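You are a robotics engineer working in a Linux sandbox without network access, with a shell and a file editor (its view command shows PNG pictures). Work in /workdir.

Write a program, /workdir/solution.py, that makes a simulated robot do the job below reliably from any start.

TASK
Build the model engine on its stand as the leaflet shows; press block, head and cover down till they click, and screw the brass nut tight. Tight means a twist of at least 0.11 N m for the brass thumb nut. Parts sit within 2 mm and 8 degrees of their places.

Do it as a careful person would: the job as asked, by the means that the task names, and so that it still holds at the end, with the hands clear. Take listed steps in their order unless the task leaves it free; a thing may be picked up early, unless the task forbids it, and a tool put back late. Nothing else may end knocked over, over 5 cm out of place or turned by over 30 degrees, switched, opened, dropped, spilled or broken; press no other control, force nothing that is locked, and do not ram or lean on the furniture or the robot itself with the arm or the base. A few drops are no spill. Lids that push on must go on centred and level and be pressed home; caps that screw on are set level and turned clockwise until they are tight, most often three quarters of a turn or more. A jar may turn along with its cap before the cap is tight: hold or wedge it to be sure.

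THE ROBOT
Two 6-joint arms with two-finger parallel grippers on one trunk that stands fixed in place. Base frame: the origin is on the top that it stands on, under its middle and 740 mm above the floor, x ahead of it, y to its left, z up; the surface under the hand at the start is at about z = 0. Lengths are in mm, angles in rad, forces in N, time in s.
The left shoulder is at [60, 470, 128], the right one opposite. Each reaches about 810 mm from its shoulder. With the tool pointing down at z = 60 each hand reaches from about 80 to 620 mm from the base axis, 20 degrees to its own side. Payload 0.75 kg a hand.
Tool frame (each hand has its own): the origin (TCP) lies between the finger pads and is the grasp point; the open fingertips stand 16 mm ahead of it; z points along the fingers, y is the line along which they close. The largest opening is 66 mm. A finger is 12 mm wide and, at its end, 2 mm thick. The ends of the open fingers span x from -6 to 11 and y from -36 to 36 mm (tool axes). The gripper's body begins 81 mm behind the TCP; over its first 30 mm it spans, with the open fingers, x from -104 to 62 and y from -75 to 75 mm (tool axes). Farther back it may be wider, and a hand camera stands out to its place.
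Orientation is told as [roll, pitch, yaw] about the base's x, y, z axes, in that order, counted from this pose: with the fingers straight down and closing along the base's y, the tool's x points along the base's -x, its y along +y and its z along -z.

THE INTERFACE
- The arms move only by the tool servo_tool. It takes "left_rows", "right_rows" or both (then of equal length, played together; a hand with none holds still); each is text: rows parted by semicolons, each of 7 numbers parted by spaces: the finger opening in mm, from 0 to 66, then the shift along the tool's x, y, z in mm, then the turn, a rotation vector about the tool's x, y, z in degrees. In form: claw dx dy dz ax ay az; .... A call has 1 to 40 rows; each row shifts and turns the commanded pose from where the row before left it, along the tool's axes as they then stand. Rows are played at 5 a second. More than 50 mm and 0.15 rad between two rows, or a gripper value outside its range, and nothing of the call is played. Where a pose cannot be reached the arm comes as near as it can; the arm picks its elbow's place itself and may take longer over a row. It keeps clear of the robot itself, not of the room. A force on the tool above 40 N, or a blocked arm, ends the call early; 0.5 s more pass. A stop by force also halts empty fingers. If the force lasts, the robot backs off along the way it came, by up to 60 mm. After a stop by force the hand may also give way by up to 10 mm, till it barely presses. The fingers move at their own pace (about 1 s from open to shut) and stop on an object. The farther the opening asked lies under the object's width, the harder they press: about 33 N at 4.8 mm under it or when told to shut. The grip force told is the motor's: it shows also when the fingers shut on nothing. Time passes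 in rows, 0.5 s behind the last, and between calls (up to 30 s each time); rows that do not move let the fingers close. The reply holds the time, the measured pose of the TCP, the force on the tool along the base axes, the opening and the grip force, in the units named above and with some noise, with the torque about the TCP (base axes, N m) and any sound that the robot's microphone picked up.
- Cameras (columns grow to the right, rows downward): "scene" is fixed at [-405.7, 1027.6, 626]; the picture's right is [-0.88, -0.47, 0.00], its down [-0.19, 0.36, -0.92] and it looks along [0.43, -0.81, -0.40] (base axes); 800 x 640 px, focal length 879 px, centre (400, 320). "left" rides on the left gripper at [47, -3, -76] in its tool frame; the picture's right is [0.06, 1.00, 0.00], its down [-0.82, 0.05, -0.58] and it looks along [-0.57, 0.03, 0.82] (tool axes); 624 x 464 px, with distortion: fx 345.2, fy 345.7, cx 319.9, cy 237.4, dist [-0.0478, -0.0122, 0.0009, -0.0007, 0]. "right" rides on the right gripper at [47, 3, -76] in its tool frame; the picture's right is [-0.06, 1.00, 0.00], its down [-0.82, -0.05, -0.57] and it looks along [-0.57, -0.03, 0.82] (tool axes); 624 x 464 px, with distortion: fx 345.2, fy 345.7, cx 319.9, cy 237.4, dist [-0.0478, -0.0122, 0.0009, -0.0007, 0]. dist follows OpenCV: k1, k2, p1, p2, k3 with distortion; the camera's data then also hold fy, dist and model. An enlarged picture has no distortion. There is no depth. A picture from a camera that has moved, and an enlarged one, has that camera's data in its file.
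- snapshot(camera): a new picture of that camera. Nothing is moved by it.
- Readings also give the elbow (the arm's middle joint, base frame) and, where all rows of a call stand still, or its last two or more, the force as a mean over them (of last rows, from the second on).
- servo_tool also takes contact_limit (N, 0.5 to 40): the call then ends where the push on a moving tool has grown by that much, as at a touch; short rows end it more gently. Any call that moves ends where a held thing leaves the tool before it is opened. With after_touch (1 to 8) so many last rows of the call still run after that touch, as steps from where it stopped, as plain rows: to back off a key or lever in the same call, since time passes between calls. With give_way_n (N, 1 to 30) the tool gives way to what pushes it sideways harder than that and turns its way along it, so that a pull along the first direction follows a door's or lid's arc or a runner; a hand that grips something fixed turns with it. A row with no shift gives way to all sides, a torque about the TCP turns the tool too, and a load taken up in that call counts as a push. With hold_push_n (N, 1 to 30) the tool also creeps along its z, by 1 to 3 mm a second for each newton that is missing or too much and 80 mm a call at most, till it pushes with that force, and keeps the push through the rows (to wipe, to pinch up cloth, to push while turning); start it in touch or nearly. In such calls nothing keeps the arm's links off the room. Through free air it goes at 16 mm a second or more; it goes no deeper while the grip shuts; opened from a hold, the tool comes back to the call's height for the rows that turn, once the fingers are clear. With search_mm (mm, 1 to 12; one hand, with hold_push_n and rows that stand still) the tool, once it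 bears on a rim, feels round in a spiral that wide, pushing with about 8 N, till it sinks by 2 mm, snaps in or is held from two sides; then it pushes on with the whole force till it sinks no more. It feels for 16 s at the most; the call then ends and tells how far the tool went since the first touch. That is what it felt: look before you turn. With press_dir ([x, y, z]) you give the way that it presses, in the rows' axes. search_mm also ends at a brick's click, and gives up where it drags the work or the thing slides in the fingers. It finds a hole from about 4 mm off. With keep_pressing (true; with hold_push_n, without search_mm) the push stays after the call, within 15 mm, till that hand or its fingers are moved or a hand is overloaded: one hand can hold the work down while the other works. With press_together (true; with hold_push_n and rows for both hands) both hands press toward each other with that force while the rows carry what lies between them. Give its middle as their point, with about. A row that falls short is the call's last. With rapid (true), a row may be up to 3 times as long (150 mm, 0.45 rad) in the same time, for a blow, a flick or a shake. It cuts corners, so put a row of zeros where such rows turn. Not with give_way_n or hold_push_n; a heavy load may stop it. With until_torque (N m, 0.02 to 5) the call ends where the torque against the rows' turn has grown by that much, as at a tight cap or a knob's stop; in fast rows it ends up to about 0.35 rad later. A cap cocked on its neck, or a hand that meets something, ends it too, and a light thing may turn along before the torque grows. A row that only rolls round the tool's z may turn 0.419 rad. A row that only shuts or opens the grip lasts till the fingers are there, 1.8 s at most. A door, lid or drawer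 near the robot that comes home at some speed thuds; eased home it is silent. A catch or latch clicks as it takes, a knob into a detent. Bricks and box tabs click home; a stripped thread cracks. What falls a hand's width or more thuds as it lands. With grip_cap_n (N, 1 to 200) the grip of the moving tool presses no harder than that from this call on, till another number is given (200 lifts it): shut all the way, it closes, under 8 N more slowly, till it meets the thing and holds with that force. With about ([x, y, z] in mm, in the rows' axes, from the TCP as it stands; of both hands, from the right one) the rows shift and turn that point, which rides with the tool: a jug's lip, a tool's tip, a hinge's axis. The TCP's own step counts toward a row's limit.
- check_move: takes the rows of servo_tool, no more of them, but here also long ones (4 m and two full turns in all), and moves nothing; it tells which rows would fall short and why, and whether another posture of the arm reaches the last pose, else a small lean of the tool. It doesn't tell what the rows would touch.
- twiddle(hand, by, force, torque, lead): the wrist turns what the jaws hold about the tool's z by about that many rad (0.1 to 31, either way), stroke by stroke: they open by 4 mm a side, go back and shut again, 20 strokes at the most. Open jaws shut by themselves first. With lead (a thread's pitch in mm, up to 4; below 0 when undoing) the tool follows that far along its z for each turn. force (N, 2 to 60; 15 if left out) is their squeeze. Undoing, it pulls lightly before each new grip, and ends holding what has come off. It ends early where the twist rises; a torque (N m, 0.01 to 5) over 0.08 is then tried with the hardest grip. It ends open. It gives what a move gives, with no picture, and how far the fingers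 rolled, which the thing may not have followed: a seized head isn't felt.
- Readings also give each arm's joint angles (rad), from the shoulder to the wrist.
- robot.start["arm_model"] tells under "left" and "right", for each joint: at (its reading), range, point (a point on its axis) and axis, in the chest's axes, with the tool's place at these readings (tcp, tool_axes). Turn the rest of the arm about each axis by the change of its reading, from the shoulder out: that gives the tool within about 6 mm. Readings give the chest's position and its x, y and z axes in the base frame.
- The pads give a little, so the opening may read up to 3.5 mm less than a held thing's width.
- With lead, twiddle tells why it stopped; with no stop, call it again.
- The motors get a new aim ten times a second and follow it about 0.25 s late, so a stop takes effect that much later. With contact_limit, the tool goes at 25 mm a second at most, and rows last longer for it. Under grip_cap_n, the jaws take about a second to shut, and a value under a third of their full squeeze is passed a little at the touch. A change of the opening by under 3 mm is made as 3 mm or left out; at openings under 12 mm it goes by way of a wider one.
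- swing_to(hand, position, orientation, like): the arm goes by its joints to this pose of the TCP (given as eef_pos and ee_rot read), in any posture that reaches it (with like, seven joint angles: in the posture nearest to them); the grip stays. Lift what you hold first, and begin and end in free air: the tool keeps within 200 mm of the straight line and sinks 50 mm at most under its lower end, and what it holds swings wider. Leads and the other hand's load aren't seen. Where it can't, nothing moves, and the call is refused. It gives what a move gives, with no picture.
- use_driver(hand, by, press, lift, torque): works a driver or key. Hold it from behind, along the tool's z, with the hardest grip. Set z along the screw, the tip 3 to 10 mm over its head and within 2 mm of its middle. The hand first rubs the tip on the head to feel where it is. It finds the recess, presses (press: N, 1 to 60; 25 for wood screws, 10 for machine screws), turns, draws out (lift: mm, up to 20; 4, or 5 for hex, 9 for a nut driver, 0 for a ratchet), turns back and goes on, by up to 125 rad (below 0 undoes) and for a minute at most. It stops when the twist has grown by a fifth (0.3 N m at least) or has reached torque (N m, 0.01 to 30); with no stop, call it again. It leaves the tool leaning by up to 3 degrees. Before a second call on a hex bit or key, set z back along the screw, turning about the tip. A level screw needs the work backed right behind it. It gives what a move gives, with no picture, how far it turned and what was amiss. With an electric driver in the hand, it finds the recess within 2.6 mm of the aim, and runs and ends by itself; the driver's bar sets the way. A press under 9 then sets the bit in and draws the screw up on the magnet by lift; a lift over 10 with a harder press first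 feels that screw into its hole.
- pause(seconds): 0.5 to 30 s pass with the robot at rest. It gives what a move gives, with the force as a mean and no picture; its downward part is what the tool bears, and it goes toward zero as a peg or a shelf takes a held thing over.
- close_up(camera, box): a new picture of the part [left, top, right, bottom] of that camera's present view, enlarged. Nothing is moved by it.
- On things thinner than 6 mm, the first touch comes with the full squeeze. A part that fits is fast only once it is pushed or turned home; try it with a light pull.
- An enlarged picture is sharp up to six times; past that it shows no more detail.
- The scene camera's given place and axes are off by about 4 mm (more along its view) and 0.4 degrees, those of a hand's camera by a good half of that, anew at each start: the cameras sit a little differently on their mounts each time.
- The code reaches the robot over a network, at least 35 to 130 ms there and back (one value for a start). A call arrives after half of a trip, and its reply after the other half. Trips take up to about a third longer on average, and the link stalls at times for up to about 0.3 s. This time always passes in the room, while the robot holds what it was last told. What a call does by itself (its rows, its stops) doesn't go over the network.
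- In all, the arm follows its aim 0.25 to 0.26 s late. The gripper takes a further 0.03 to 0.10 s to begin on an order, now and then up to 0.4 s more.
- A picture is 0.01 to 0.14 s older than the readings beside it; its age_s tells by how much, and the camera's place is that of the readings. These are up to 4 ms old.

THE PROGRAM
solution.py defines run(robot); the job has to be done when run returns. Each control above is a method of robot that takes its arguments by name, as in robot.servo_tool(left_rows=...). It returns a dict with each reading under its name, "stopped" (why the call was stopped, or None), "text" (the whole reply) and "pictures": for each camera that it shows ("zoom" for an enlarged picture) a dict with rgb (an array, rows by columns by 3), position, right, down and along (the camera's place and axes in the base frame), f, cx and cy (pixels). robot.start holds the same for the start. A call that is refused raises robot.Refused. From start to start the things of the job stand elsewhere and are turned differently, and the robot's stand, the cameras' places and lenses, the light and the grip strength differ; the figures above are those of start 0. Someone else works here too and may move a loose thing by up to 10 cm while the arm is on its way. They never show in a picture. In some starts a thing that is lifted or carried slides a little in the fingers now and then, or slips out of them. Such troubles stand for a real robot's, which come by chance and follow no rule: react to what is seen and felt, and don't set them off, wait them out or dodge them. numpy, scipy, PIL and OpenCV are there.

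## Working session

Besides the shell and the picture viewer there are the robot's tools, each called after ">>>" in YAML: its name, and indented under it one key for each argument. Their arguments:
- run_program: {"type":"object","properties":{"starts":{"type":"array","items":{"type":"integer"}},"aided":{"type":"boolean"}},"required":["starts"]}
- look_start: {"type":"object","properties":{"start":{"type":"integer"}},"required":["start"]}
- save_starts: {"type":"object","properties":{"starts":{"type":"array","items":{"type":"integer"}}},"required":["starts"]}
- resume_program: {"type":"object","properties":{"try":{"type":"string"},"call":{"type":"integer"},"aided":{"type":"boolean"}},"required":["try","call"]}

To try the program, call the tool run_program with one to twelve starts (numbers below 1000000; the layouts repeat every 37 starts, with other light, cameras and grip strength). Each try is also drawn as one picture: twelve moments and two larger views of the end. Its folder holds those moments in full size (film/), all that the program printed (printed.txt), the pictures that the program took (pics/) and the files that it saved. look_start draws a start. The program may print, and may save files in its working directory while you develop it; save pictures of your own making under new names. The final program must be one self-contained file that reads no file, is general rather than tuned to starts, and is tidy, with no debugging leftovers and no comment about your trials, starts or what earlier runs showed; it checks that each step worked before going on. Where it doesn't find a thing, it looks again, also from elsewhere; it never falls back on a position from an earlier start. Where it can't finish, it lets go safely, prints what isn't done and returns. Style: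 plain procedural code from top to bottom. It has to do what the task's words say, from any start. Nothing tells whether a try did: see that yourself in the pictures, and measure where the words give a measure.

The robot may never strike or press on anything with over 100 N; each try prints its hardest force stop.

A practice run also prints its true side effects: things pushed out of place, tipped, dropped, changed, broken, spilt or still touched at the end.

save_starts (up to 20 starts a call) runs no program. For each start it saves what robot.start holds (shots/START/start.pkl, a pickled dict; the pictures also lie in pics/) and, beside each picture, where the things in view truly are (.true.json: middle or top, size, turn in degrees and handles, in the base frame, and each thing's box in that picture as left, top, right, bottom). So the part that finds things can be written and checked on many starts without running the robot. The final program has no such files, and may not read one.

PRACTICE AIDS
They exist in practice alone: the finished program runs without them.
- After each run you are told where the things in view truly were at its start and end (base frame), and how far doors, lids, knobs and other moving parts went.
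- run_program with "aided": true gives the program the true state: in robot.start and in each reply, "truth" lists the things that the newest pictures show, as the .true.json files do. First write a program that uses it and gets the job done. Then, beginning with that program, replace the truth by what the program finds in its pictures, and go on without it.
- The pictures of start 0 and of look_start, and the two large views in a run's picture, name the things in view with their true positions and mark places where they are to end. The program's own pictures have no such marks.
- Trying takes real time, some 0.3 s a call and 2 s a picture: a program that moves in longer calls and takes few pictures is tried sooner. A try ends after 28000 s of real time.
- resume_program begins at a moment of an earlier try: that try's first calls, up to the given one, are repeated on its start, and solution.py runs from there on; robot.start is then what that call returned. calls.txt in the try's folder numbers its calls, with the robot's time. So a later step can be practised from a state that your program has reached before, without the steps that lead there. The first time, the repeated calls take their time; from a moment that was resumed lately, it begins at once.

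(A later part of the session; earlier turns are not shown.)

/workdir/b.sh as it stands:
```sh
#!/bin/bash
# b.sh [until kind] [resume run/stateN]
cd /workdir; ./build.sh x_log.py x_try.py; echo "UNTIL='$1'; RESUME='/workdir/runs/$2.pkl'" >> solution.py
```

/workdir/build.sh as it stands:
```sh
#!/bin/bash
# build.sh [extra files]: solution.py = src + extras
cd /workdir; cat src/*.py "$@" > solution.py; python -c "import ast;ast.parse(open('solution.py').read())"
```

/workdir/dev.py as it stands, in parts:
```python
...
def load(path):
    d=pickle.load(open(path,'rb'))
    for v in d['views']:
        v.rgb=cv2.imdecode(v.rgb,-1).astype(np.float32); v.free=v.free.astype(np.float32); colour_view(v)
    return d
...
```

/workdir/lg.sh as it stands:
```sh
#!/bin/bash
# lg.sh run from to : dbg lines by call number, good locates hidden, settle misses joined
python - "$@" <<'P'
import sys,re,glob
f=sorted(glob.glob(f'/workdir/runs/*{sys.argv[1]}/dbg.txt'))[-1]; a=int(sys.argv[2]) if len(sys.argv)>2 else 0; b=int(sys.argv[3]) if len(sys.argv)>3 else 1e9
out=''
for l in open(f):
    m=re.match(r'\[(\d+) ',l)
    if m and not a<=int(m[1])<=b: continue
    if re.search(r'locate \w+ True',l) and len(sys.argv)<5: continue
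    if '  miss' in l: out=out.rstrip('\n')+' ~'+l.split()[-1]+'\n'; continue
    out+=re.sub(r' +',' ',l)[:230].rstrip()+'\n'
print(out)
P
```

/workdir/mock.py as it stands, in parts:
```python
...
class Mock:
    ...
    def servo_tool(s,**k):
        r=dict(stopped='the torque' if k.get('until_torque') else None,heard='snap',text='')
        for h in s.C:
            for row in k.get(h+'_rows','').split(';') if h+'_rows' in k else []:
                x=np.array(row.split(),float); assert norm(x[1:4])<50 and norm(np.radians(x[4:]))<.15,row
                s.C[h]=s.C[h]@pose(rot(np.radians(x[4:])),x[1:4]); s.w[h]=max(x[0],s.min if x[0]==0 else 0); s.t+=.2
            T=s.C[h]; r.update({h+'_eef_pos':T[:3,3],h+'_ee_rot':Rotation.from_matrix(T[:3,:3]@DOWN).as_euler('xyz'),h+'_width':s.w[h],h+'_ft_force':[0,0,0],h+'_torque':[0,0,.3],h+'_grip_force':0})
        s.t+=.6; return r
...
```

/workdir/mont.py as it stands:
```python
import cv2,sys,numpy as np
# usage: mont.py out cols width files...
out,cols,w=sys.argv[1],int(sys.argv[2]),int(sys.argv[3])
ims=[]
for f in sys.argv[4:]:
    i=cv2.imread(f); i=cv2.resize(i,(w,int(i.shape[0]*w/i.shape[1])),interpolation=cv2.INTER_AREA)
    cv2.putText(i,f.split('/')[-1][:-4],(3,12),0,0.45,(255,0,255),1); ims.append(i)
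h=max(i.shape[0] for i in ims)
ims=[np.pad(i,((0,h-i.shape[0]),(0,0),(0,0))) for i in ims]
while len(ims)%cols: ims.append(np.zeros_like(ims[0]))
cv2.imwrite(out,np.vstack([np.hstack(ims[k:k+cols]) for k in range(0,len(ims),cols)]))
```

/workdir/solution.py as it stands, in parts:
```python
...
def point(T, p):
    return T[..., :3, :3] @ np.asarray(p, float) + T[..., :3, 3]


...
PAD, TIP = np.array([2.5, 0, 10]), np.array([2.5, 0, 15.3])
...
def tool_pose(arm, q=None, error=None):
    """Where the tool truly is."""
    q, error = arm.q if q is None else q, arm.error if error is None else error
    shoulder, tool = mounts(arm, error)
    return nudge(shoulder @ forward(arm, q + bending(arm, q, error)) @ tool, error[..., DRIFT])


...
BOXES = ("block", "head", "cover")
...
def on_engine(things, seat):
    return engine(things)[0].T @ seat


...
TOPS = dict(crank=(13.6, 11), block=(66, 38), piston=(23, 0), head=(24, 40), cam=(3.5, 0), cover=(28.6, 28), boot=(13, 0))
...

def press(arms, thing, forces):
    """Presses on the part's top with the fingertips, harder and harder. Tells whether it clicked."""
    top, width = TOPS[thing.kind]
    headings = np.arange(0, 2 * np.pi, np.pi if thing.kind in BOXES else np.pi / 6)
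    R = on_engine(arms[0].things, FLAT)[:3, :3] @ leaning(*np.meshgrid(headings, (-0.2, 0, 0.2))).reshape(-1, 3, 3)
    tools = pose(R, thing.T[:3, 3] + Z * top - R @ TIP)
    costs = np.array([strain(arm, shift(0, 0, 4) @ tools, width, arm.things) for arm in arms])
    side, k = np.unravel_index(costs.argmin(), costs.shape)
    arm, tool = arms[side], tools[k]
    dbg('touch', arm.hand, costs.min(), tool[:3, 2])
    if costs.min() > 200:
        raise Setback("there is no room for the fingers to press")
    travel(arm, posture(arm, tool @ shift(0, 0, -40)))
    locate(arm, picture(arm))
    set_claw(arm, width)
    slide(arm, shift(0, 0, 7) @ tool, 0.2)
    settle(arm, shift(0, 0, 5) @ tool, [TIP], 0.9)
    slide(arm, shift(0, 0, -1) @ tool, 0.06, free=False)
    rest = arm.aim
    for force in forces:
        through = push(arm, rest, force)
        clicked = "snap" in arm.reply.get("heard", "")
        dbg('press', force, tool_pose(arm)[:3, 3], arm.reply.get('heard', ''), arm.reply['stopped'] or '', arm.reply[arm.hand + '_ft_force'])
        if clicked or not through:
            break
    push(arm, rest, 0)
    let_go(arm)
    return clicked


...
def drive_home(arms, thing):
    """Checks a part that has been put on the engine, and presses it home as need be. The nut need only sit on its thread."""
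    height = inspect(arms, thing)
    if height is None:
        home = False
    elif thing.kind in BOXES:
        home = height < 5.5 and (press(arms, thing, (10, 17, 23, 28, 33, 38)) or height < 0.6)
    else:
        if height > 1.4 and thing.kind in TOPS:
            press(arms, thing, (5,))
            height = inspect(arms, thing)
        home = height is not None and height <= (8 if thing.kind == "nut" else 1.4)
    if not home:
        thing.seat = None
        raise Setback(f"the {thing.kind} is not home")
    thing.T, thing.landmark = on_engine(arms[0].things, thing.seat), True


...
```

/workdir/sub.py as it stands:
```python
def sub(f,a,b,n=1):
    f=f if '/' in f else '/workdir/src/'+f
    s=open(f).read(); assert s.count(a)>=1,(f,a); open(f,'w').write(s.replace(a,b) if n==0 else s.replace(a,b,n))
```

View /workdir/v/a.png

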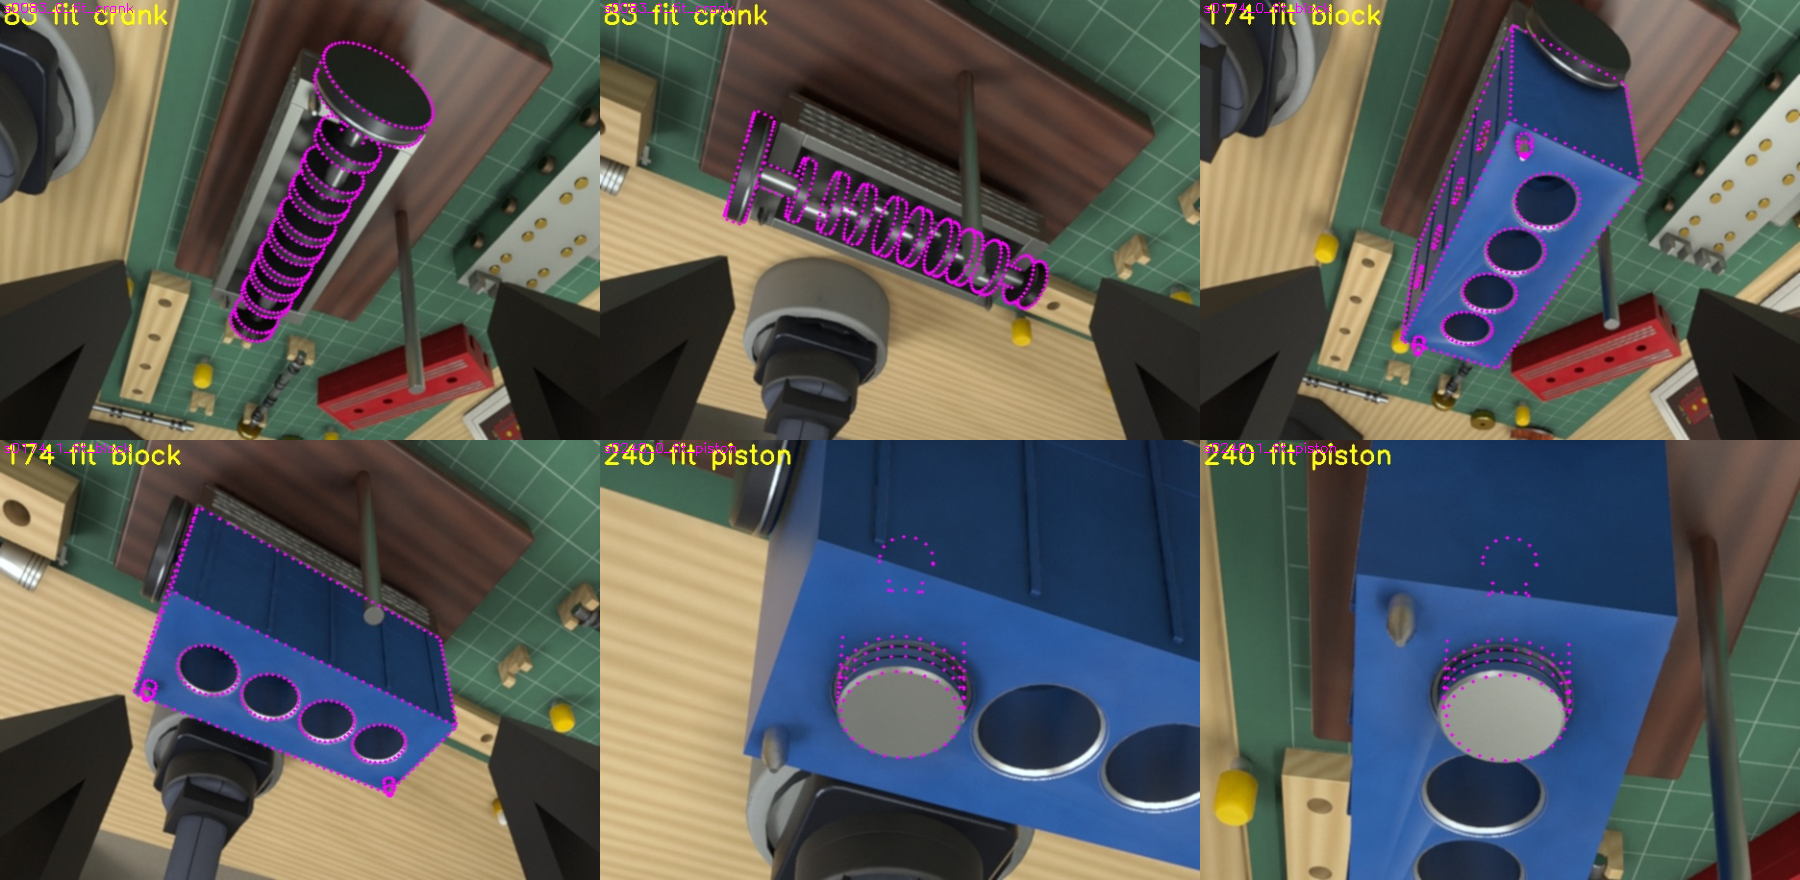

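```bash
cd /workdir; cat > pt.py <<'E'
import sys,pickle
run=sys.argv[1]; names=sys.argv[2].split(','); a=int(sys.argv[3]) if len(sys.argv)>3 else 0; b=int(sys.argv[4]) if len(sys.argv)>4 else 1e9; n0=int(sys.argv[5]) if len(sys.argv)>5 else 0
f=open(f'/workdir/runs/{run}/log.pkl','rb'); seen=set(); n=n0-1
while True:
    try: name,k,r=pickle.load(f)
    except Exception: break
    n+=1
    if not a<=n<=b: continue
    for t in r.get('truth',[]):
        if any(x in t['name'] for x in names):
            v=(t['name'][:10],*[int(x) for x in t['centre']],int(t['yaw']),t.get('tilt'))
            if v not in seen: print(n,*v,r.get('heard') or ''); seen.add(v)
E
python pt.py 043_start0 piston,crank,block 200 260; for s in 5 7 11 16 23; do echo $s; python pt.py 043_start$s crank 140 400 | cut -c1-200; done
```

```text
200 crankshaft 149 5 68 -90 5 
200 piston 67 291 14 101 95 
200 piston 112 242 36 -90 0 
200 piston 64 228 23 -28 0 
200 piston 77 156 22 -12 90 
200 cylinder b 148 5 106 -90 0 
201 piston 64 228 23 -28 1 
203 piston 65 230 67 -27 1 
204 piston 143 49 160 -54 1 
205 piston 143 48 160 -54 1 
210 piston 146 47 143 -54 1 
215 piston 147 47 137 -54 0 
216 piston 148 47 134 -54 0 
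217 piston 148 46 133 -54 1 
218 piston 149 46 131 -54 1 
219 piston 148 48 137 -54 0 
224 piston 150 46 135 -54 0 
225 piston 149 46 135 -54 0 
226 piston 148 48 135 -54 0 
228 piston 148 47 135 -54 0 
229 piston 148 46 132 -54 0 
230 piston 148 46 126 -54 0 
231 piston 148 47 117 -53 0 
5
140 crankshaft 198 5 68 -90 0 
7
140 crankshaft 248 5 68 -90 0 
11
140 crankshaft 298 -45 68 -90 30 
16
140 crankshaft 248 -45 68 -90 0 snap
23
140 crankshaft 248 5 68 -90 0 
```

```bash
cd /workdir; cat src/00_base.py src/40_arm.py
```

```text
"""Builds the model engine on its stand, in the leaflet's order.

The hand cameras do all the measuring. The mat's grid and the stand tell where a hand truly is; simple models of the
parts, fitted to colours and edges, tell where the parts lie, how they sit in the fingers and whether they are home.
Lengths are in mm and angles in rad. A pose is a 4 x 4 matrix, a small motion six numbers (shift, then turn).
"""
import contextlib
import itertools
from types import SimpleNamespace as Record

import cv2
import numpy as np
from scipy.ndimage import gaussian_filter1d
from scipy.optimize import least_squares
from scipy.spatial.transform import Rotation

# ---------------------------------------------------------------------------------------------------------------------
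# Poses
# ---------------------------------------------------------------------------------------------------------------------

X, Y, Z = np.eye(3)
DOWN = np.diag([-1.0, 1.0, -1.0])
DICE = np.random.default_rng(1)
norm = np.linalg.norm


def unit(v):
    return v / np.maximum(norm(v, axis=-1, keepdims=True), 1e-9)


def rot(v):
    return Rotation.from_rotvec(np.nan_to_num(v).reshape(-1, 3)).as_matrix().reshape(np.shape(v) + (3,))


def rotvec(R):
    return Rotation.from_matrix(R.reshape(-1, 3, 3)).as_rotvec().reshape(R.shape[:-1])


def pose(R=np.eye(3), p=(0, 0, 0)):
    T = np.zeros(np.broadcast_shapes(np.shape(R)[:-2], np.shape(p)[:-1]) + (4, 4))
    T[..., :3, :3], T[..., :3, 3], T[..., 3, 3] = R, p, 1
    return T


def shift(x, y, z):
    return pose(p=(x, y, z))


def turn(v):
    return pose(rot(v))


def inv(T):
    return np.linalg.inv(T)


def apply(T, points):
    return np.asarray(points, float) @ np.swapaxes(T[..., :3, :3], -1, -2) + T[..., None, :3, 3]


def point(T, p):
    return T[..., :3, :3] @ np.asarray(p, float) + T[..., :3, 3]


def nudge(T, motion):
    """The pose shifted, and turned about its own origin, along the outer axes."""
    return pose(rot(motion[..., 3:]) @ T[..., :3, :3], T[..., :3, 3] + motion[..., :3])


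def offset(A, B):
    """The motion that nudges A into B."""
    return np.concatenate([(B - A)[..., :3, 3], rotvec(B[..., :3, :3] @ np.swapaxes(A[..., :3, :3], -1, -2))], -1)


def angle(a, b):
    return np.arccos(np.clip(np.sum(a * b, -1), -1, 1))


def swing(a, b):
    """The least turn that takes direction a to direction b."""
    return rot(unit(np.cross(a, b + [1e-7, 2e-7, 3e-7])) * angle(a, b)[..., None])


def spread(shifts, turns, R=np.eye(3)):
    """The covariance of a motion, from its standard deviations along the axes R."""
    A = np.kron(np.eye(2), R) * np.r_[shifts * np.ones(3), turns * np.ones(3)]
    return A @ A.T


def climb(score, T, doubt, rounds, count):
    """Seeks the best pose by drawing ever closer round the best guesses. score rates many poses at once."""
    for _ in range(rounds):
        motions = DICE.normal(size=(count, 6)) @ np.linalg.cholesky(doubt).T
        best = motions[np.argsort(-score(nudge(T, motions)))[:count // 6]]
        T, doubt = nudge(T, best.mean(0)), 0.3 * doubt + 0.7 * best.T @ best / len(best)
    return T


# ---------------------------------------------------------------------------------------------------------------------
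# The arms: where the motors say the tool is, where it truly is, and what it may touch
# ---------------------------------------------------------------------------------------------------------------------

JOINTS = [0, 1, 3, 4, 5, 6]
FRICTION = np.array([1.5, 12, 2.5, 1.2, 1.2, 2.5]) / 1000  # How far each joint trails its aim.
DROOP = np.array([0, -8, 0, 0, 0, 0]) / 1000  # How far each aim has to lead at rest.
STIFFNESS = np.array([45, 265, 227, 15, 37, 10]) * 1000  # N mm for each rad.
PAD, TIP = np.array([2.5, 0, 10]), np.array([2.5, 0, 15.3])
ROUGH_BASE = pose(rot(Z * np.pi / 2), (0, -290, TABLE))

# What parts the true pose from the told one: the shoulder's pose, the tool's offset, the joints' zeros and their sag,
# and a small drift that holds only near the present posture.
SHOULDER, TOOL, ZEROS, SAG, DRIFT = slice(0, 6), slice(6, 12), slice(12, 16), slice(16, 20), slice(20, 26)
ERROR_DOUBT = np.diag(np.repeat([50, 70, 4, 0.01, 0.07, 4, 0.05, 0.025, 0.01, 0.6, 0.0025],
                                [1, 1, 1, 2, 1, 3, 3, 4, 4, 3, 3]) ** 2)


def read_pose(reply, hand):
    return pose(Rotation.from_euler("xyz", reply[hand + "_ee_rot"]).as_matrix() @ DOWN, reply[hand + "_eef_pos"])


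def make_arm(robot, hand, things):
    model = robot.start["arm_model"][hand]
    _, shoulder, _, elbow, _, wrist, _ = np.array(model["point"], float)
    upper = elbow - shoulder
    low, high = np.array(model["range"])[JOINTS].T
    arm = Record(robot=robot, hand=hand, things=things, held=None, claw=66.0, berth=0.0, gain=np.ones(3),
                 shoulder=shoulder + robot.start["chest position"], upper=norm(upper), fore=norm(wrist - elbow),
                 tool=norm(model["tcp"] - wrist), crook=np.arctan2(upper @ np.cross(model["axis"][1], Z), upper[2]) - model["at"][1],
                 low=np.maximum(low + 0.08, [-2.3, -0.4, 0.45, -2.3, 0.25, -9]),
                 high=np.minimum(high - 0.08, [2.3, 9, 2.8, 2.3, 9, 9]),
                 bias=DROOP, error=np.zeros(len(ERROR_DOUBT)), doubt=ERROR_DOUBT.copy())
    take_readings(arm, robot.start)
    arm.aim = arm.last_seen = arm.q
    return arm


def take_readings(arm, reply):
    arm.reply, arm.width = reply, reply[arm.hand + "_width"]
    arm.q = backward(arm, shift(*-arm.shoulder) @ read_pose(reply, arm.hand))


def elbow_pose(arm, q):
    upper = rot(Z * q[..., :1]) @ rot(Y * (q[..., 1:2] + arm.crook))
    return pose(upper @ rot(Y * (q[..., 2:3] - arm.crook)), upper[..., 2] * arm.upper)


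def forward(arm, q):
    """The told pose of the tool at these joint angles, counted from the shoulder."""
    wrist = rot(Z * q[..., 3:4]) @ rot(Y * q[..., 4:5]) @ rot(Z * q[..., 5:6])
    return elbow_pose(arm, q) @ pose(wrist, Z * arm.fore + wrist[..., 2] * arm.tool)


def backward(arm, T):
    wrist = T[..., :3, 3] - T[..., :3, 2] * arm.tool
    x, y, z = np.moveaxis(wrist, -1, 0)
    bend = np.arccos(np.clip((x * x + y * y + z * z - arm.upper ** 2 - arm.fore ** 2) / (2 * arm.upper * arm.fore), -1, 1))
    lean = np.arctan2(np.hypot(x, y), z) - np.arctan2(arm.fore * np.sin(bend), arm.upper + arm.fore * np.cos(bend))
    q = np.stack([np.arctan2(y, x), lean - arm.crook, bend + arm.crook], -1)
    W = inv(elbow_pose(arm, q)) @ T
    return np.concatenate([q, np.stack([np.arctan2(W[..., 1, 2], W[..., 0, 2]), angle(W[..., :3, 2], Z),
                                        np.arctan2(W[..., 2, 1], -W[..., 2, 0])], -1)], -1)


def bending(arm, q, error):
    """How far the joints stand from their readings; the sag grows with the tool's lever about each."""
    levers = forward(arm, q[..., None, :] + 1e-3 * np.eye(6)[1:5])[..., 2, 3] - forward(arm, q)[..., 2, 3, None]
    return (error[..., ZEROS] + error[..., SAG] * levers / 0.3) @ np.eye(6)[1:5]


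def mounts(arm, error):
    return nudge(ROUGH_BASE @ shift(*arm.shoulder), error[..., SHOULDER]), nudge(np.eye(4), error[..., TOOL])


def tool_pose(arm, q=None, error=None):
    """Where the tool truly is."""
    q, error = arm.q if q is None else q, arm.error if error is None else error
    shoulder, tool = mounts(arm, error)
    return nudge(shoulder @ forward(arm, q + bending(arm, q, error)) @ tool, error[..., DRIFT])


def posture(arm, T):
    """The joint readings at which the tool truly has this pose."""
    shoulder, tool = mounts(arm, arm.error)
    q = backward(arm, inv(shoulder) @ nudge(T, -arm.error[DRIFT]) @ inv(tool))
    return q - bending(arm, q - bending(arm, q, arm.error), arm.error)


def leeway(arm, q):
    """How far the joints are from their limits and the hand from the arm's foot; negative where it is out of reach."""
    aloof = norm(apply(forward(arm, q), [(0, 0, -60), (-52, 0, -107)]) + 97 * Z, axis=-1) - (188, 165)
    return np.minimum(np.minimum(q - arm.low, arm.high - q).min(-1), (aloof.min(-1) - arm.berth) / 100)


def hand_balls(width):
    """The gripper as rows of centre and radius."""
    balls = [(0, y, -88, 26) for y in range(-57, 58, 19)] + [(0, 0, z, 42) for z in (-125, -160, -200)]
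    balls += [(53, 0, -85, 17), (30, 0, -92, 24), (-48, 0, -108, 30), (-90, -14, -118, 26), (-90, 14, -118, 26)]
    for back in 1.2, 3.5, 6, 9, 13, 18, 24, 31, 40, 50, 62, 76:
        low, _, _, high = finger_corners(width, back)
        radius = (high[1] - low[1]) / 2
        balls += [(x, s * (low[1] + radius), low[2], 1.1 * radius)
                  for s in SIDES for x in np.linspace(low[0] + 0.8 * radius, high[0] - 0.8 * radius, 3)]
    return np.array(balls, float)


def gaps(centres, radii, things, far=30.0):
    """For each thing and each set of balls, the least gap between them."""
    result = np.full((len(things), len(centres)), far)
    for row, thing in zip(result, things):
        form, local = SHAPES[thing.kind], apply(inv(thing.T), centres)
        sets, balls = np.nonzero((abs(local - form.middle) - form.half).max(-1) < radii + far)
        if len(sets):
            np.minimum.at(row, sets, distance(form.solids, local[sets, balls]) - radii[balls])
    return result


def others(things, *but):
    return [thing for thing in things if not any(thing is one for one in but)]


def body(arm):
    """The arm as things that may hide or hinder."""
    tool = tool_pose(arm)
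    fingers = [tool @ shift(2.5, 0, 0) @ turn(Z * half) @ shift(-2.5, arm.width / 2, 0) for half in (0, np.pi)]
    return [*[Record(kind="finger", T=T) for T in fingers], Record(kind="palm", T=tool),
            Record(kind="forearm", T=mounts(arm, arm.error)[0] @ elbow_pose(arm, arm.q))]


def hand_gaps(arm, postures, width, things, far=30.0):
    balls = hand_balls(width)
    forearm = apply(mounts(arm, arm.error)[0] @ elbow_pose(arm, postures), Z * [[120], [180], [240]])
    centres = np.concatenate([apply(tool_pose(arm, postures), balls[:, :3]), forearm], 1)
    return gaps(centres, np.r_[balls[:, 3], 45, 45, 45], things, far)


def clearance(arm, postures):
    """The room round the hand, as it is open and with what it holds, at each posture."""
    things = others(arm.things, arm.held) + body(arm.other)
    room = hand_gaps(arm, postures, max(arm.width, arm.claw), things).min(0)
    if arm.held:
        skin = apply(tool_pose(arm, postures) @ arm.hold, SHAPES[arm.held.kind].skin[:400, :3])
        room = np.minimum(room, gaps(skin, np.full(skin.shape[1], 2.0), things).min(0))
    return room


# ---------------------------------------------------------------------------------------------------------------------
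# Moving
# ---------------------------------------------------------------------------------------------------------------------

class Setback(Exception):
    """A step did not go as meant."""


def strides(poses):
    """The rows needed between each pose and the next."""
    motions = offset(poses[:-1], poses[1:])
    return np.maximum(norm(motions[..., :3], axis=-1) / 42, norm(motions[..., 3:], axis=-1) / 0.13)


def paced(arm, corners, pace, ease=1):
    """Postures along straight lines between the corners, pace rows apart, slower at the ends if eased."""
    dense = np.vstack([np.linspace(a, b, 13) for a, b in zip(corners, corners[1:])])
    along = np.r_[0, np.cumsum(strides(forward(arm, dense)) + 1e-9)]
    count = int(along[-1] / pace) + ease
    speeds = np.minimum(np.minimum(np.arange(1, count + 1), np.arange(count, 0, -1)), ease)
    stops = np.r_[0, np.cumsum(speeds)] * along[-1] / speeds.sum()
    return np.stack([np.interp(stops, along, joint) for joint in dense.T], 1)


def fall_short(arm):
    """The arm has shied from the robot's own body: gives that a wider berth, and commands the pose that it is in."""
    place, turns, joints = (arm.reply[arm.hand + name] for name in ("_eef_pos", "_ee_rot", "_joint angles"))
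    arm.aim, arm.bias, arm.berth = arm.q, DROOP, arm.berth + 6 * (leeway(arm, arm.q) < 0.25)
    take_readings(arm, arm.robot.swing_to(hand=arm.hand, position=place, orientation=turns, like=joints))
    raise Setback(f"the {arm.hand} arm does not reach there")


def play(arm, aims, **options):
    """Sends the commanded pose through these postures. Tells whether it got through without a stop."""
    poses = forward(arm, np.array(aims))
    steps = offset(np.eye(4), inv(poses[:-1]) @ poses[1:]) * np.repeat([1, 180 / np.pi], 3)
    rows = [" ".join(f"{number:.4f}" for number in (arm.claw, *step)) for step in steps]
    for first in range(0, len(rows), 40):
        take_readings(arm, arm.robot.servo_tool(**{arm.hand + "_rows": "; ".join(rows[first:first + 40])}, **options))
        arm.aim = aims[:first + 41][-1]
        if "out of reach" in arm.reply["text"]:
            fall_short(arm)
        if arm.reply["stopped"]:
            for one in arm, arm.other:  # A stop puts the aims of both arms where they are.
                take_readings(one, arm.reply)
                one.aim, one.bias = one.q, DROOP
            break
    thing = arm.held
    if thing:
        thing.T = tool_pose(arm) @ arm.hold
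        if arm.width < arm.span - 5 or "left the tool" in (arm.reply["stopped"] or ""):
            arm.held, thing.astray = None, True
            raise Setback(f"the {thing.kind} has slipped from the fingers")
    return not arm.reply["stopped"]


def follow(arm, corners, pace=1.0, free=True, **options):
    """Takes the joints through the corners. Each aim leads by the friction, and by a bias that is learnt in free air."""
    aims, at = [arm.aim], arm.q
    for q in corners:
        moves = abs(q - at) > 0.0005
        aims += [np.where(moves, end + arm.bias + FRICTION * np.sign(q - at), aims[-1]) for end in (at, q)]
        at = np.where(moves, q, at)
    asked = at != arm.q
    through = play(arm, paced(arm, aims, pace, 3 if pace > 0.25 else 2), **options)
    if free and not through:
        raise Setback(f"the {arm.hand} arm was stopped: {arm.reply['stopped']}")
    if free:
        arm.bias = arm.bias + (0.5 if pace < 0.3 else 0.3) * asked * np.clip(at - arm.q, -0.03, 0.03)
    return through


def slide(arm, goal, pace=0.4, **options):
    """Moves the tool in a straight line, as far as the arm reaches."""
    here = tool_pose(arm)
    count = 1 + int(5 * strides(np.array([here, goal]))[0])
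    corners = posture(arm, nudge(here, np.linspace(0, offset(here, goal), count + 1)[1:]))
    able = np.minimum.accumulate(leeway(arm, corners)) >= min(-0.07, leeway(arm, arm.q))
    return follow(arm, [arm.q, *corners[able]], pace, **options)


def travel(arm, goal, beside=False):
    """Goes to a posture by the quickest clear way. The other arm makes room, unless this one is to work beside it."""
    if not beside and (tool_pose(arm, goal)[0, 3] - tool_pose(arm.other)[0, 3]) * np.sign(arm.shoulder[1]) > -380:
        park(arm.other)
    shares = np.sort(DICE.uniform(-0.4, 1.4, (200, 2, 1)).clip(0, 1), 1)
    lifts = DICE.uniform(0, 1, (200, 2, 3)) @ [[0, -0.7, 0, 0, 0.3, 0], [0, 0, -0.6, 0, 0.3, 0], [0, -0.3, 0.3, 0, 0, 0]]
    lifts[::3] = DICE.normal((0, -0.5, 0.5, 0, 0, 0), (0.3, 0.2, 0.3, 0.4, 0.4, 0.6), (67, 1, 6))
    vias = arm.q + (goal - arm.q) * shares + lifts * np.linspace(0, 1.1, 200)[:, None, None]
    ways = np.array([[arm.q, *pair, goal] for pair in vias.clip(arm.low, arm.high)])
    ends = np.minimum(clearance(arm, np.array([arm.q, goal])) - 2, 20)
    best = (-7, None)
    for way in ways[np.argsort(strides(forward(arm, ways.swapaxes(0, 1))).sum(0))]:
        path = paced(arm, way, 0.4)
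        gone = 2.5 * np.arange(len(path))
        spare = (clearance(arm, path) - np.minimum(np.minimum(ends[0] + gone, ends[1] + gone[::-1]), 24)).min()
        spare = min(spare, 100 * (leeway(arm, path).min() - min(leeway(arm, arm.q), 0)) + 1)
        best = max(best, (spare, way), key=lambda pair: pair[0])
        if spare >= 0:
            break
    if best[1] is None:
        raise Setback(f"there is no clear way for the {arm.hand} arm")
    follow(arm, best[1][1:], 0.8 if arm.held else 1.0)


def park(arm):
    """Takes the arm out of the other's way."""
    goal = np.array([-0.35 * np.sign(arm.shoulder[1]), -0.3, 1.75, 0, 1.55, arm.q[5]])
    if abs(goal - arm.q).max() > 0.1:
        travel(arm, goal, beside=True)


def trim(arm, goal, spots):
    """How far the spots (tool frame) are from where the goal puts them, and the posture that brings them there.

    The shoulder sticks worst, so it stays still if a slight lean of the tool will do instead.
    """
    spots = np.vstack([spots, np.mean(spots, 0) + 25 * np.eye(3), np.mean(spots, 0) - 25 * np.eye(3)])
    weights = np.array([1, 1, 0.35]) / np.sqrt(len(spots))
    misses = (apply(tool_pose(arm, arm.q + 1e-4 * np.eye(7, 6, -1)), spots) - apply(goal, spots)) * weights
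    miss, J = misses[0].ravel(), (misses[1:] - misses[0]).reshape(6, -1).T / 1e-4
    change = -np.linalg.pinv(J * [1, 0, 1, 1, 1, 1]) @ miss
    if norm(miss + J @ change) > 0.22:
        change = -np.linalg.pinv(J) @ miss
    return norm(miss), arm.q + change


def settle(arm, goal, spots, within=0.45):
    loads = [0]
    for count in range(10):
        miss, q = trim(arm, goal, spots)
        dbg('  miss %.2f' % miss)
        if miss < within * 1.08 ** count:
            break
        if miss > 15 or leeway(arm, q) < -0.07:
            raise Setback(f"the {arm.hand} arm does not reach that far")
        follow(arm, [q], 0.2)
        loads.append(arm.reply[arm.hand + "_ft_force"][2])
        if min(loads[-2:]) > 14:
            raise Setback(f"something is under the {arm.hand} hand")


def sweeps(arm, spot):
    """How a spot (tool frame) moves with each joint."""
    return np.diff(point(tool_pose(arm, arm.q + 1e-4 * np.tri(7, 6, -1)), spot), axis=0) / 1e-4


def push(arm, rest, force):
    """Aims beyond the resting aim, so that the fingertips press straight down with this force."""
    return play(arm, paced(arm, [arm.aim, rest - force * sweeps(arm, TIP)[:, 2] / STIFFNESS], 0.1))


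def set_claw(arm, width, **options):
    arm.claw = float(np.clip(width, 0, 66))
    for _ in range(4):
        before = arm.width
        play(arm, [arm.aim] * 3, **options)
        if min(abs(arm.width - before), abs(arm.width - arm.claw)) < 0.5:
            break
```

```bash
cd /workdir; for r in runs/01[0-9]_* runs/02[0-2]_*; do n=$(grep -c "PLAN piston" $r/dbg.txt 2>/dev/null); [ "${n:-0}" -gt 0 ] && echo $r $n $(python pt.py $(basename $r) piston 2>/dev/null | awk '$5>108 && $5<122 {print $4"/"$5}' | uniq | tr '\n' ' '); done
```

```text
runs/013_start10 4
runs/014_start7 1
runs/016_start10 9 47/110 19/110 -9/110 48/110 -8/110 47/110 -10/110 18/110 46/110
runs/016_start7 4 47/110 48/110 -7/110 49/110 -36/110 49/110 -36/110 49/110 -35/110 49/110 50/110 -6/110 50/110 54/119 -31/113 -2/115 61/110 -24/110 4/110 -23/110
runs/019_start10 3 47/110 19/110
runs/019_start4 5 47/110 19/110 -9/110
runs/020_start10 4 47/110 20/110 -8/110 -37/110 -9/110 19/110 48/110
runs/020_start4 7 47/110 19/110 -9/110 -38/113 -37/113 -37/112 -37/111
```

```bash
cd /workdir; cp -r src old/src_c8; cat sub.py; cat > /tmp/e.py <<'E'
exec(open('sub.py').read())
sub('80_hand','''def press(arms, thing, forces):
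    """Presses on the part's top with the fingertips, harder and harder. Tells whether it clicked."""
    top, width = TOPS[thing.kind]
''','''def press(arms, thing):
    """Presses on the part's top with the fingertips, ever harder, till it is down. Tells whether it clicked."""
    top, width = TOPS[thing.kind]
    down = -np.inf if thing.kind in BOXES else on_engine(arms[0].things, thing.seat)[2, 3] + top + 1.3
''')
sub('80_hand','''    for force in forces:
''','''    for force in (10, 17, 23, 28, 33, 38) if thing.kind in BOXES else (6, 12, 18, 24, 30):
''')
sub('80_hand','''        if clicked or not through:
''','''        if clicked or not through or point(tool_pose(arm), TIP)[2] < down:
''')
sub('90_job','press(arms, thing, (10, 17, 23, 28, 33, 38))','press(arms, thing)')
sub('90_job','press(arms, thing, (5,))','press(arms, thing)')
E
python /tmp/e.py; ./b.sh head 043_start0/state187; echo "TRIES=3" >> solution.py
```

```text
def sub(f,a,b,n=1):
    f=f if '/' in f else '/workdir/src/'+f
    s=open(f).read(); assert s.count(a)>=1,(f,a); open(f,'w').write(s.replace(a,b) if n==0 else s.replace(a,b,n))
Traceback (most recent call last):
  File "/tmp/e.py", line 2, in <module>
    sub('80_hand','''def press(arms, thing, forces):
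    ~~~^^^^^^^^^^^^^^^^^^^^^^^^^^^^^^^^^^^^^^^^^^^^^
        """Presses on the part's top with the fingertips, harder and harder. Tells whether it clicked."""
        ^^^^^^^^^^^^^^^^^^^^^^^^^^^^^^^^^^^^^^^^^^^^^^^^^^^^^^^^^^^^^^^^^^^^^^^^^^^^^^^^^^^^^^^^^^^^^^^^^
    ...<4 lines>...
        down = -np.inf if thing.kind in BOXES else on_engine(arms[0].things, thing.seat)[2, 3] + top + 1.3
        ^^^^^^^^^^^^^^^^^^^^^^^^^^^^^^^^^^^^^^^^^^^^^^^^^^^^^^^^^^^^^^^^^^^^^^^^^^^^^^^^^^^^^^^^^^^^^^^^^^
    ''')
    ^^^^
  File "<string>", line 3, in sub
FileNotFoundError: [Errno 2] No such file or directory: '/workdir/src/80_hand'
```

>>> resume_program:
  try: "043_start0"
  call: 187
  aided: true

```text
start 0: the program ran to its end; ended at 655 s after 260 calls; force stops 0; side effects: none; picture: runs/044_start0/film.png
truly, at the start (base frame, mm): crankshaft middle [185.0, 223.0, 34.0], turned -90.0 degrees; piston middle [66.0, 290.0, 14.0], turned 102.0 degrees; piston middle [112.0, 242.0, 36.0], turned -90.0 degrees; piston middle [64.0, 228.0, 23.0], turned -28.0 degrees; piston middle [77.0, 156.0, 22.0], turned -12.0 degrees; camshaft middle [95.0, -313.0, 16.0], turned 180.0 degrees; camshaft middle [208.0, -209.0, 25.0], turned -90.0 degrees; spark plug boot middle [288.0, -261.0, 23.0], turned 173.0 degrees; spark plug boot middle [146.0, -200.0, 23.0], turned 9.0 degrees; spark plug boot middle [33.0, -257.0, 13.0], turned -115.0 degrees; air cleaner middle [327.0, -319.0, 16.0], turned -63.0 degrees; cylinder block middle [305.0, 200.0, 37.0], turned -79.0 degrees; cylinder head middle [311.0, 45.0, 39.0], turned -90.0 degrees; cam cover middle [297.0, -144.0, 24.0], turned 60.0 degrees; brass thumb nut middle [262.0, -303.0, 17.0],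 turned 119.0 degrees; engine leaflet middle [492.0, 13.0, 133.0], turned -89.0 degrees
truly, at the end (base frame, mm): crankshaft middle [149.0, 5.0, 68.0], turned -90.0 degrees; piston middle [148.0, -9.0, 110.0], turned 65.0 degrees; piston middle [148.0, 19.0, 110.0], turned -173.0 degrees; piston middle [148.0, 46.0, 110.0], turned -49.0 degrees; piston middle [148.0, -37.0, 110.0], turned 8.0 degrees; camshaft middle [95.0, -313.0, 16.0], turned 180.0 degrees; camshaft middle [208.0, -209.0, 25.0], turned -90.0 degrees; spark plug boot middle [288.0, -261.0, 23.0], turned 173.0 degrees; spark plug boot middle [146.0, -200.0, 23.0], turned 9.0 degrees; spark plug boot middle [33.0, -257.0, 13.0], turned -115.0 degrees; air cleaner middle [327.0, -319.0, 16.0], turned -63.0 degrees; cylinder block middle [148.0, 5.0, 106.0], turned -90.0 degrees; cylinder head middle [311.0, 45.0, 39.0], turned -90.0 degrees; cam cover middle [297.0, -144.0, 24.0], turned 60.0 degrees; brass thumb nut middle [262.0, -303.0, 17.0], turned 119.0 degrees; engine leaflet middle [492.0, 13.0, 133.0], turned -89.0 degrees
Not fitted: head, cam, cam, cover, boot, boot, boot, boot, cleaner, nut
The nut is not tight.
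```

```bash
cd /workdir; ./lg.sh 044_start0 187 300 | head -50; python pt.py 044_start0 piston 187 300 187
```

```text
[187 295] === STEP piston
[189 303] locate left False 0.52 160 False [ 1.34 -4.42 -2.06 10.29 8.56 -5.21] 9.1 6
[192 307] locate left False 0.44 229 False [ 1.04 1.01 -0.36 -2.49 2.64 -2.34] 2.6 6
[193 307] examine piston [ 0.64 0.54 110.23 1. ] [-224. -156.03 13.11] [-0.59 -0.46 -1.05]
[193 307] PLAN piston 3.0 left 23 [-0.09 0.16 -0.98] True
[196 313] refit piston 1 0.57 36 [ 0.17 2.13 1.84 3.35 -5.48 -1.39] ~0.69 ~1.63 ~0.66
[200 318] take [-0.68 -0.04 0.02 -1.62 -1.85 -4.55]
[202 320] width 21.8 33.1
[203 322] put 1.0924962720153453
[209 328] refit piston 2 0.55 79 [ 0.02 -0.6 -0.2 1.15 30.23 -0.11]
[214 331] refit piston 2 0.52 61 [-0.34 0.44 -0.3 -9.36 -1.7 -0.37] ~3.15 ~1.03 ~0.45
[217 335] down 3.0 [ -0.41 0.46 3.81 0.49 -14.94 -0.55] 1.9
[218 337] down -2.0 [ 0.09 0.36 -3.01 0.99 1.32 -0.04] 1.0
[228 352] engine 0.47 610 [-0.18 -0.07 2.44]
[228 352] refit piston 2 0.53 28 [ -0.56 -0.79 -13.01 15.02 -3.34 635.66]
[228 352] inspect [-0.49 -0.27 0.99] tilt 0.015
[228 352] === STEP piston
[234 363] examine piston [ 0.65 0.49 89.95 1. ] [-236.63 -107.57 26.07] [ 0.87 0.17 -1. ]
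[234 363] PLAN piston 3.3 left 23 [-0.2 0.01 -0.98] True
[237 369] refit piston 1 0.77 49 [-1.48 -0.49 1.23 1.46 -9.44 0.43] ~1.61 ~1.39 ~1.24 ~0.70
[242 376] take [-0.61 -0.44 -0.09 0.11 -7.32 -0.45]
[244 378] width 21.8 33.2
[245 380] put 1.105122998608453
[251 387] refit piston 2 0.61 86 [ 0.15 -0.75 -0.76 -0.95 -2.61 0.01]
[256 390] refit piston 2 0.54 65 [ -0.32 0.07 -0.2 -12.95 3.4 -0.58] ~2.42 ~1.16 ~1.11 ~2.03 ~1.78 ~0.50
[262 397] down 3.0 [ 1.9 -0.74 5.76 4.51 3.98 -6.15] 6.1
[263 399] down -2.0 [ 2.69 -0.46 5.56 3.92 -8.58 -3.84] 13.3
[268 400] refit piston 2 0.61 72 [ 0.27 -0.05 0.57 -0.23 0.83 -0.01] ~1.61 ~2.23 ~1.42 ~1.12 ~1.60 ~1.47 ~0.86 ~0.57
[276 410] down 3.0 [ 0.19 0.13 3.02 -1.19 -5.32 -3.31] 0.8
[277 411] down -2.0 [-0.12 -0.08 -1.07 -0.75 -7.14 -6.27] 2.5
[288 426] engine 0.52 686 [-0.2 -0.08 2.58]
[288 426] refit piston 2 0.56 30 [ 0.1 0.35 -16.12 -19.62 -2.88 1323.8 ]
[288 426] inspect [ 0.26 0.33 -0.2 ] tilt 0.017
[288 426] === STEP piston
[290 432] locate left False 0.52 165 False [ 2.09 -5.27 -3.21 15.22 -0.98 0.55] 11.6 6
[294 436] examine piston [ 0.64 0.61 139.57 -0.1 ] [-286.46 -153.02 3.82] [-1.5 0.46 -0.72]
[294 436] PLAN piston 8.0 left 23 [-0.17 0.64 -0.75] True
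[297 440] refit piston 1 0.67 84 [ 1.56 -1.45 3.12 10.18 0.8 -4.09] ~0.81 ~1.05

187 piston 67 291 14 101 95 
187 piston 112 242 36 -90 0 
187 piston 64 228 23 -28 0 
187 piston 77 156 22 -12 90 
201 piston 64 227 23 -28 1 
203 piston 65 229 67 -27 1 
204 piston 145 50 159 -49 2 
205 piston 145 48 160 -49 2 
210 piston 146 47 142 -49 1 
212 piston 146 47 141 -49 0 
215 piston 148 47 138 -49 0 
216 piston 148 46 135 -49 0 
217 piston 148 47 131 -49 1 
218 piston 148 47 124 -49 0 
219 piston 148 47 110 -49 0 
243 piston 113 242 36 -90 0 
245 piston 113 245 80 -90 1 
246 piston 147 23 160 -165 1 
247 piston 147 22 160 -165 1 
252 piston 147 20 140 -165 1 
257 piston 149 18 134 -165 0 
258 piston 149 19 134 -165 1 
259 piston 149 20 134 -165 1 
260 piston 149 20 136 -165 1 
261 piston 147 18 136 -165 1 
262 piston 67 291 14 100 95 
262 piston 148 17 133 -166 1 
263 piston 148 16 133 -165 1 
264 piston 147 18 138 -165 0 
268 piston 147 18 139 -165 0 
269 piston 147 17 138 -166 0 
270 piston 147 18 136 -165 0 
271 piston 148 18 136 -165 0 
272 piston 150 18 137 -165 1 
273 piston 149 20 135 -165 0 
274 piston 149 19 135 -165 0 
276 piston 148 18 130 -165 0 
277 piston 148 19 126 -166 1 
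278 piston 148 19 110 -173 0 
```

```bash
cd /workdir; for s in 0 5 6 7 11 16 23; do echo == $s; python pt.py 043_start$s piston | awk '$5>105 && $5<130 {printf "%s:(%s %s %s y%s t%s) ", $1,$3,$4,$5,$6,$7} END{print ""}'; done; python pt.py 044_start0 piston 187 999 187| awk '$5>105 && $5<130 {printf "%s:(%s %s %s y%s t%s) ", $1,$3,$4,$5,$6,$7} END{print ""}'; python mont.py v/a.png 3 600 runs/043_start0/s0209* runs/043_start0/s0214* runs/043_start0/s0223*
```

```text
== 0
230:(148 46 126 y-54 t0) 231:(148 47 117 y-53 t0) 
== 5
182:(198 47 126 y-157 t0) 183:(198 47 110 y-153 t0) 237:(198 18 127 y-167 t0) 238:(198 19 110 y-167 t0) 285:(198 -9 126 y42 t0) 286:(198 -9 116 y41 t0) 
== 6
176:(248 48 126 y-167 t0) 177:(248 47 110 y-168 t0) 219:(248 19 126 y-169 t0) 220:(248 19 110 y177 t0) 265:(248 -9 129 y-71 t1) 266:(248 -9 127 y-71 t1) 268:(248 -9 110 y-72 t0) 354:(248 -37 128 y-57 t1) 355:(248 -37 110 y-51 t0) 440:(248 48 110 y-168 t0) 440:(248 -36 110 y-51 t0) 441:(248 20 110 y177 t0) 610:(248 -8 110 y-72 t0) 1059:(249 20 110 y177 t0) 1081:(248 -8 110 y-73 t0) 
== 7
202:(248 47 123 y-164 t0) 203:(248 47 110 y-164 t0) 256:(248 19 129 y-172 t0) 257:(248 19 126 y-172 t0) 258:(248 19 116 y-172 t0) 
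== 11
252:(298 -3 126 y-54 t0) 253:(298 -3 116 y-54 t2) 
== 16
191:(248 -4 127 y91 t1) 192:(248 -4 110 y89 t0) 244:(248 -32 129 y159 t0) 249:(248 -31 110 y160 t0) 296:(248 -60 127 y-79 t2) 297:(248 -59 116 y-84 t2) 
== 23
192:(248 47 127 y-169 t1) 193:(247 47 116 y-168 t2) 208:(247 47 116 y-168 t1) 209:(247 47 115 y-168 t0) 
218:(148 47 124 y-49 t0) 219:(148 47 110 y-49 t0) 277:(148 19 126 y-166 t1) 278:(148 19 110 y-173 t0) 320:(148 -9 129 y66 t0) 321:(148 -9 127 y66 t1) 322:(148 -9 110 y65 t0) 424:(148 46 110 y-49 t0) 435:(149 -37 126 y11 t0) 436:(148 -37 110 y8 t0) 
```

View /workdir/v/a.png

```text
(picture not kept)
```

```bash
cd /workdir; cat > solution.py <<'E'
def run(robot):
    def tell(tag,r):
        print(tag,r['left_eef_pos'],r['left_ft_force'],r.get('heard') or '',r['stopped'] or '',[(t['centre'],t.get('tilt')) for t in r.get('truth',[]) if 'piston' in t['name'] and t['centre'][2]>100])
    tell('start',robot.start)
    for k in range(9):
        tell(k,robot.servo_tool(left_rows='0 0 0 1 0 0 0;'*3+'0 0 0 1 0 0 0'))
    tell('up',robot.servo_tool(left_rows=';'.join(['0 0 0 -6 0 0 0']*10)))
E
```

```text
(no output)
```

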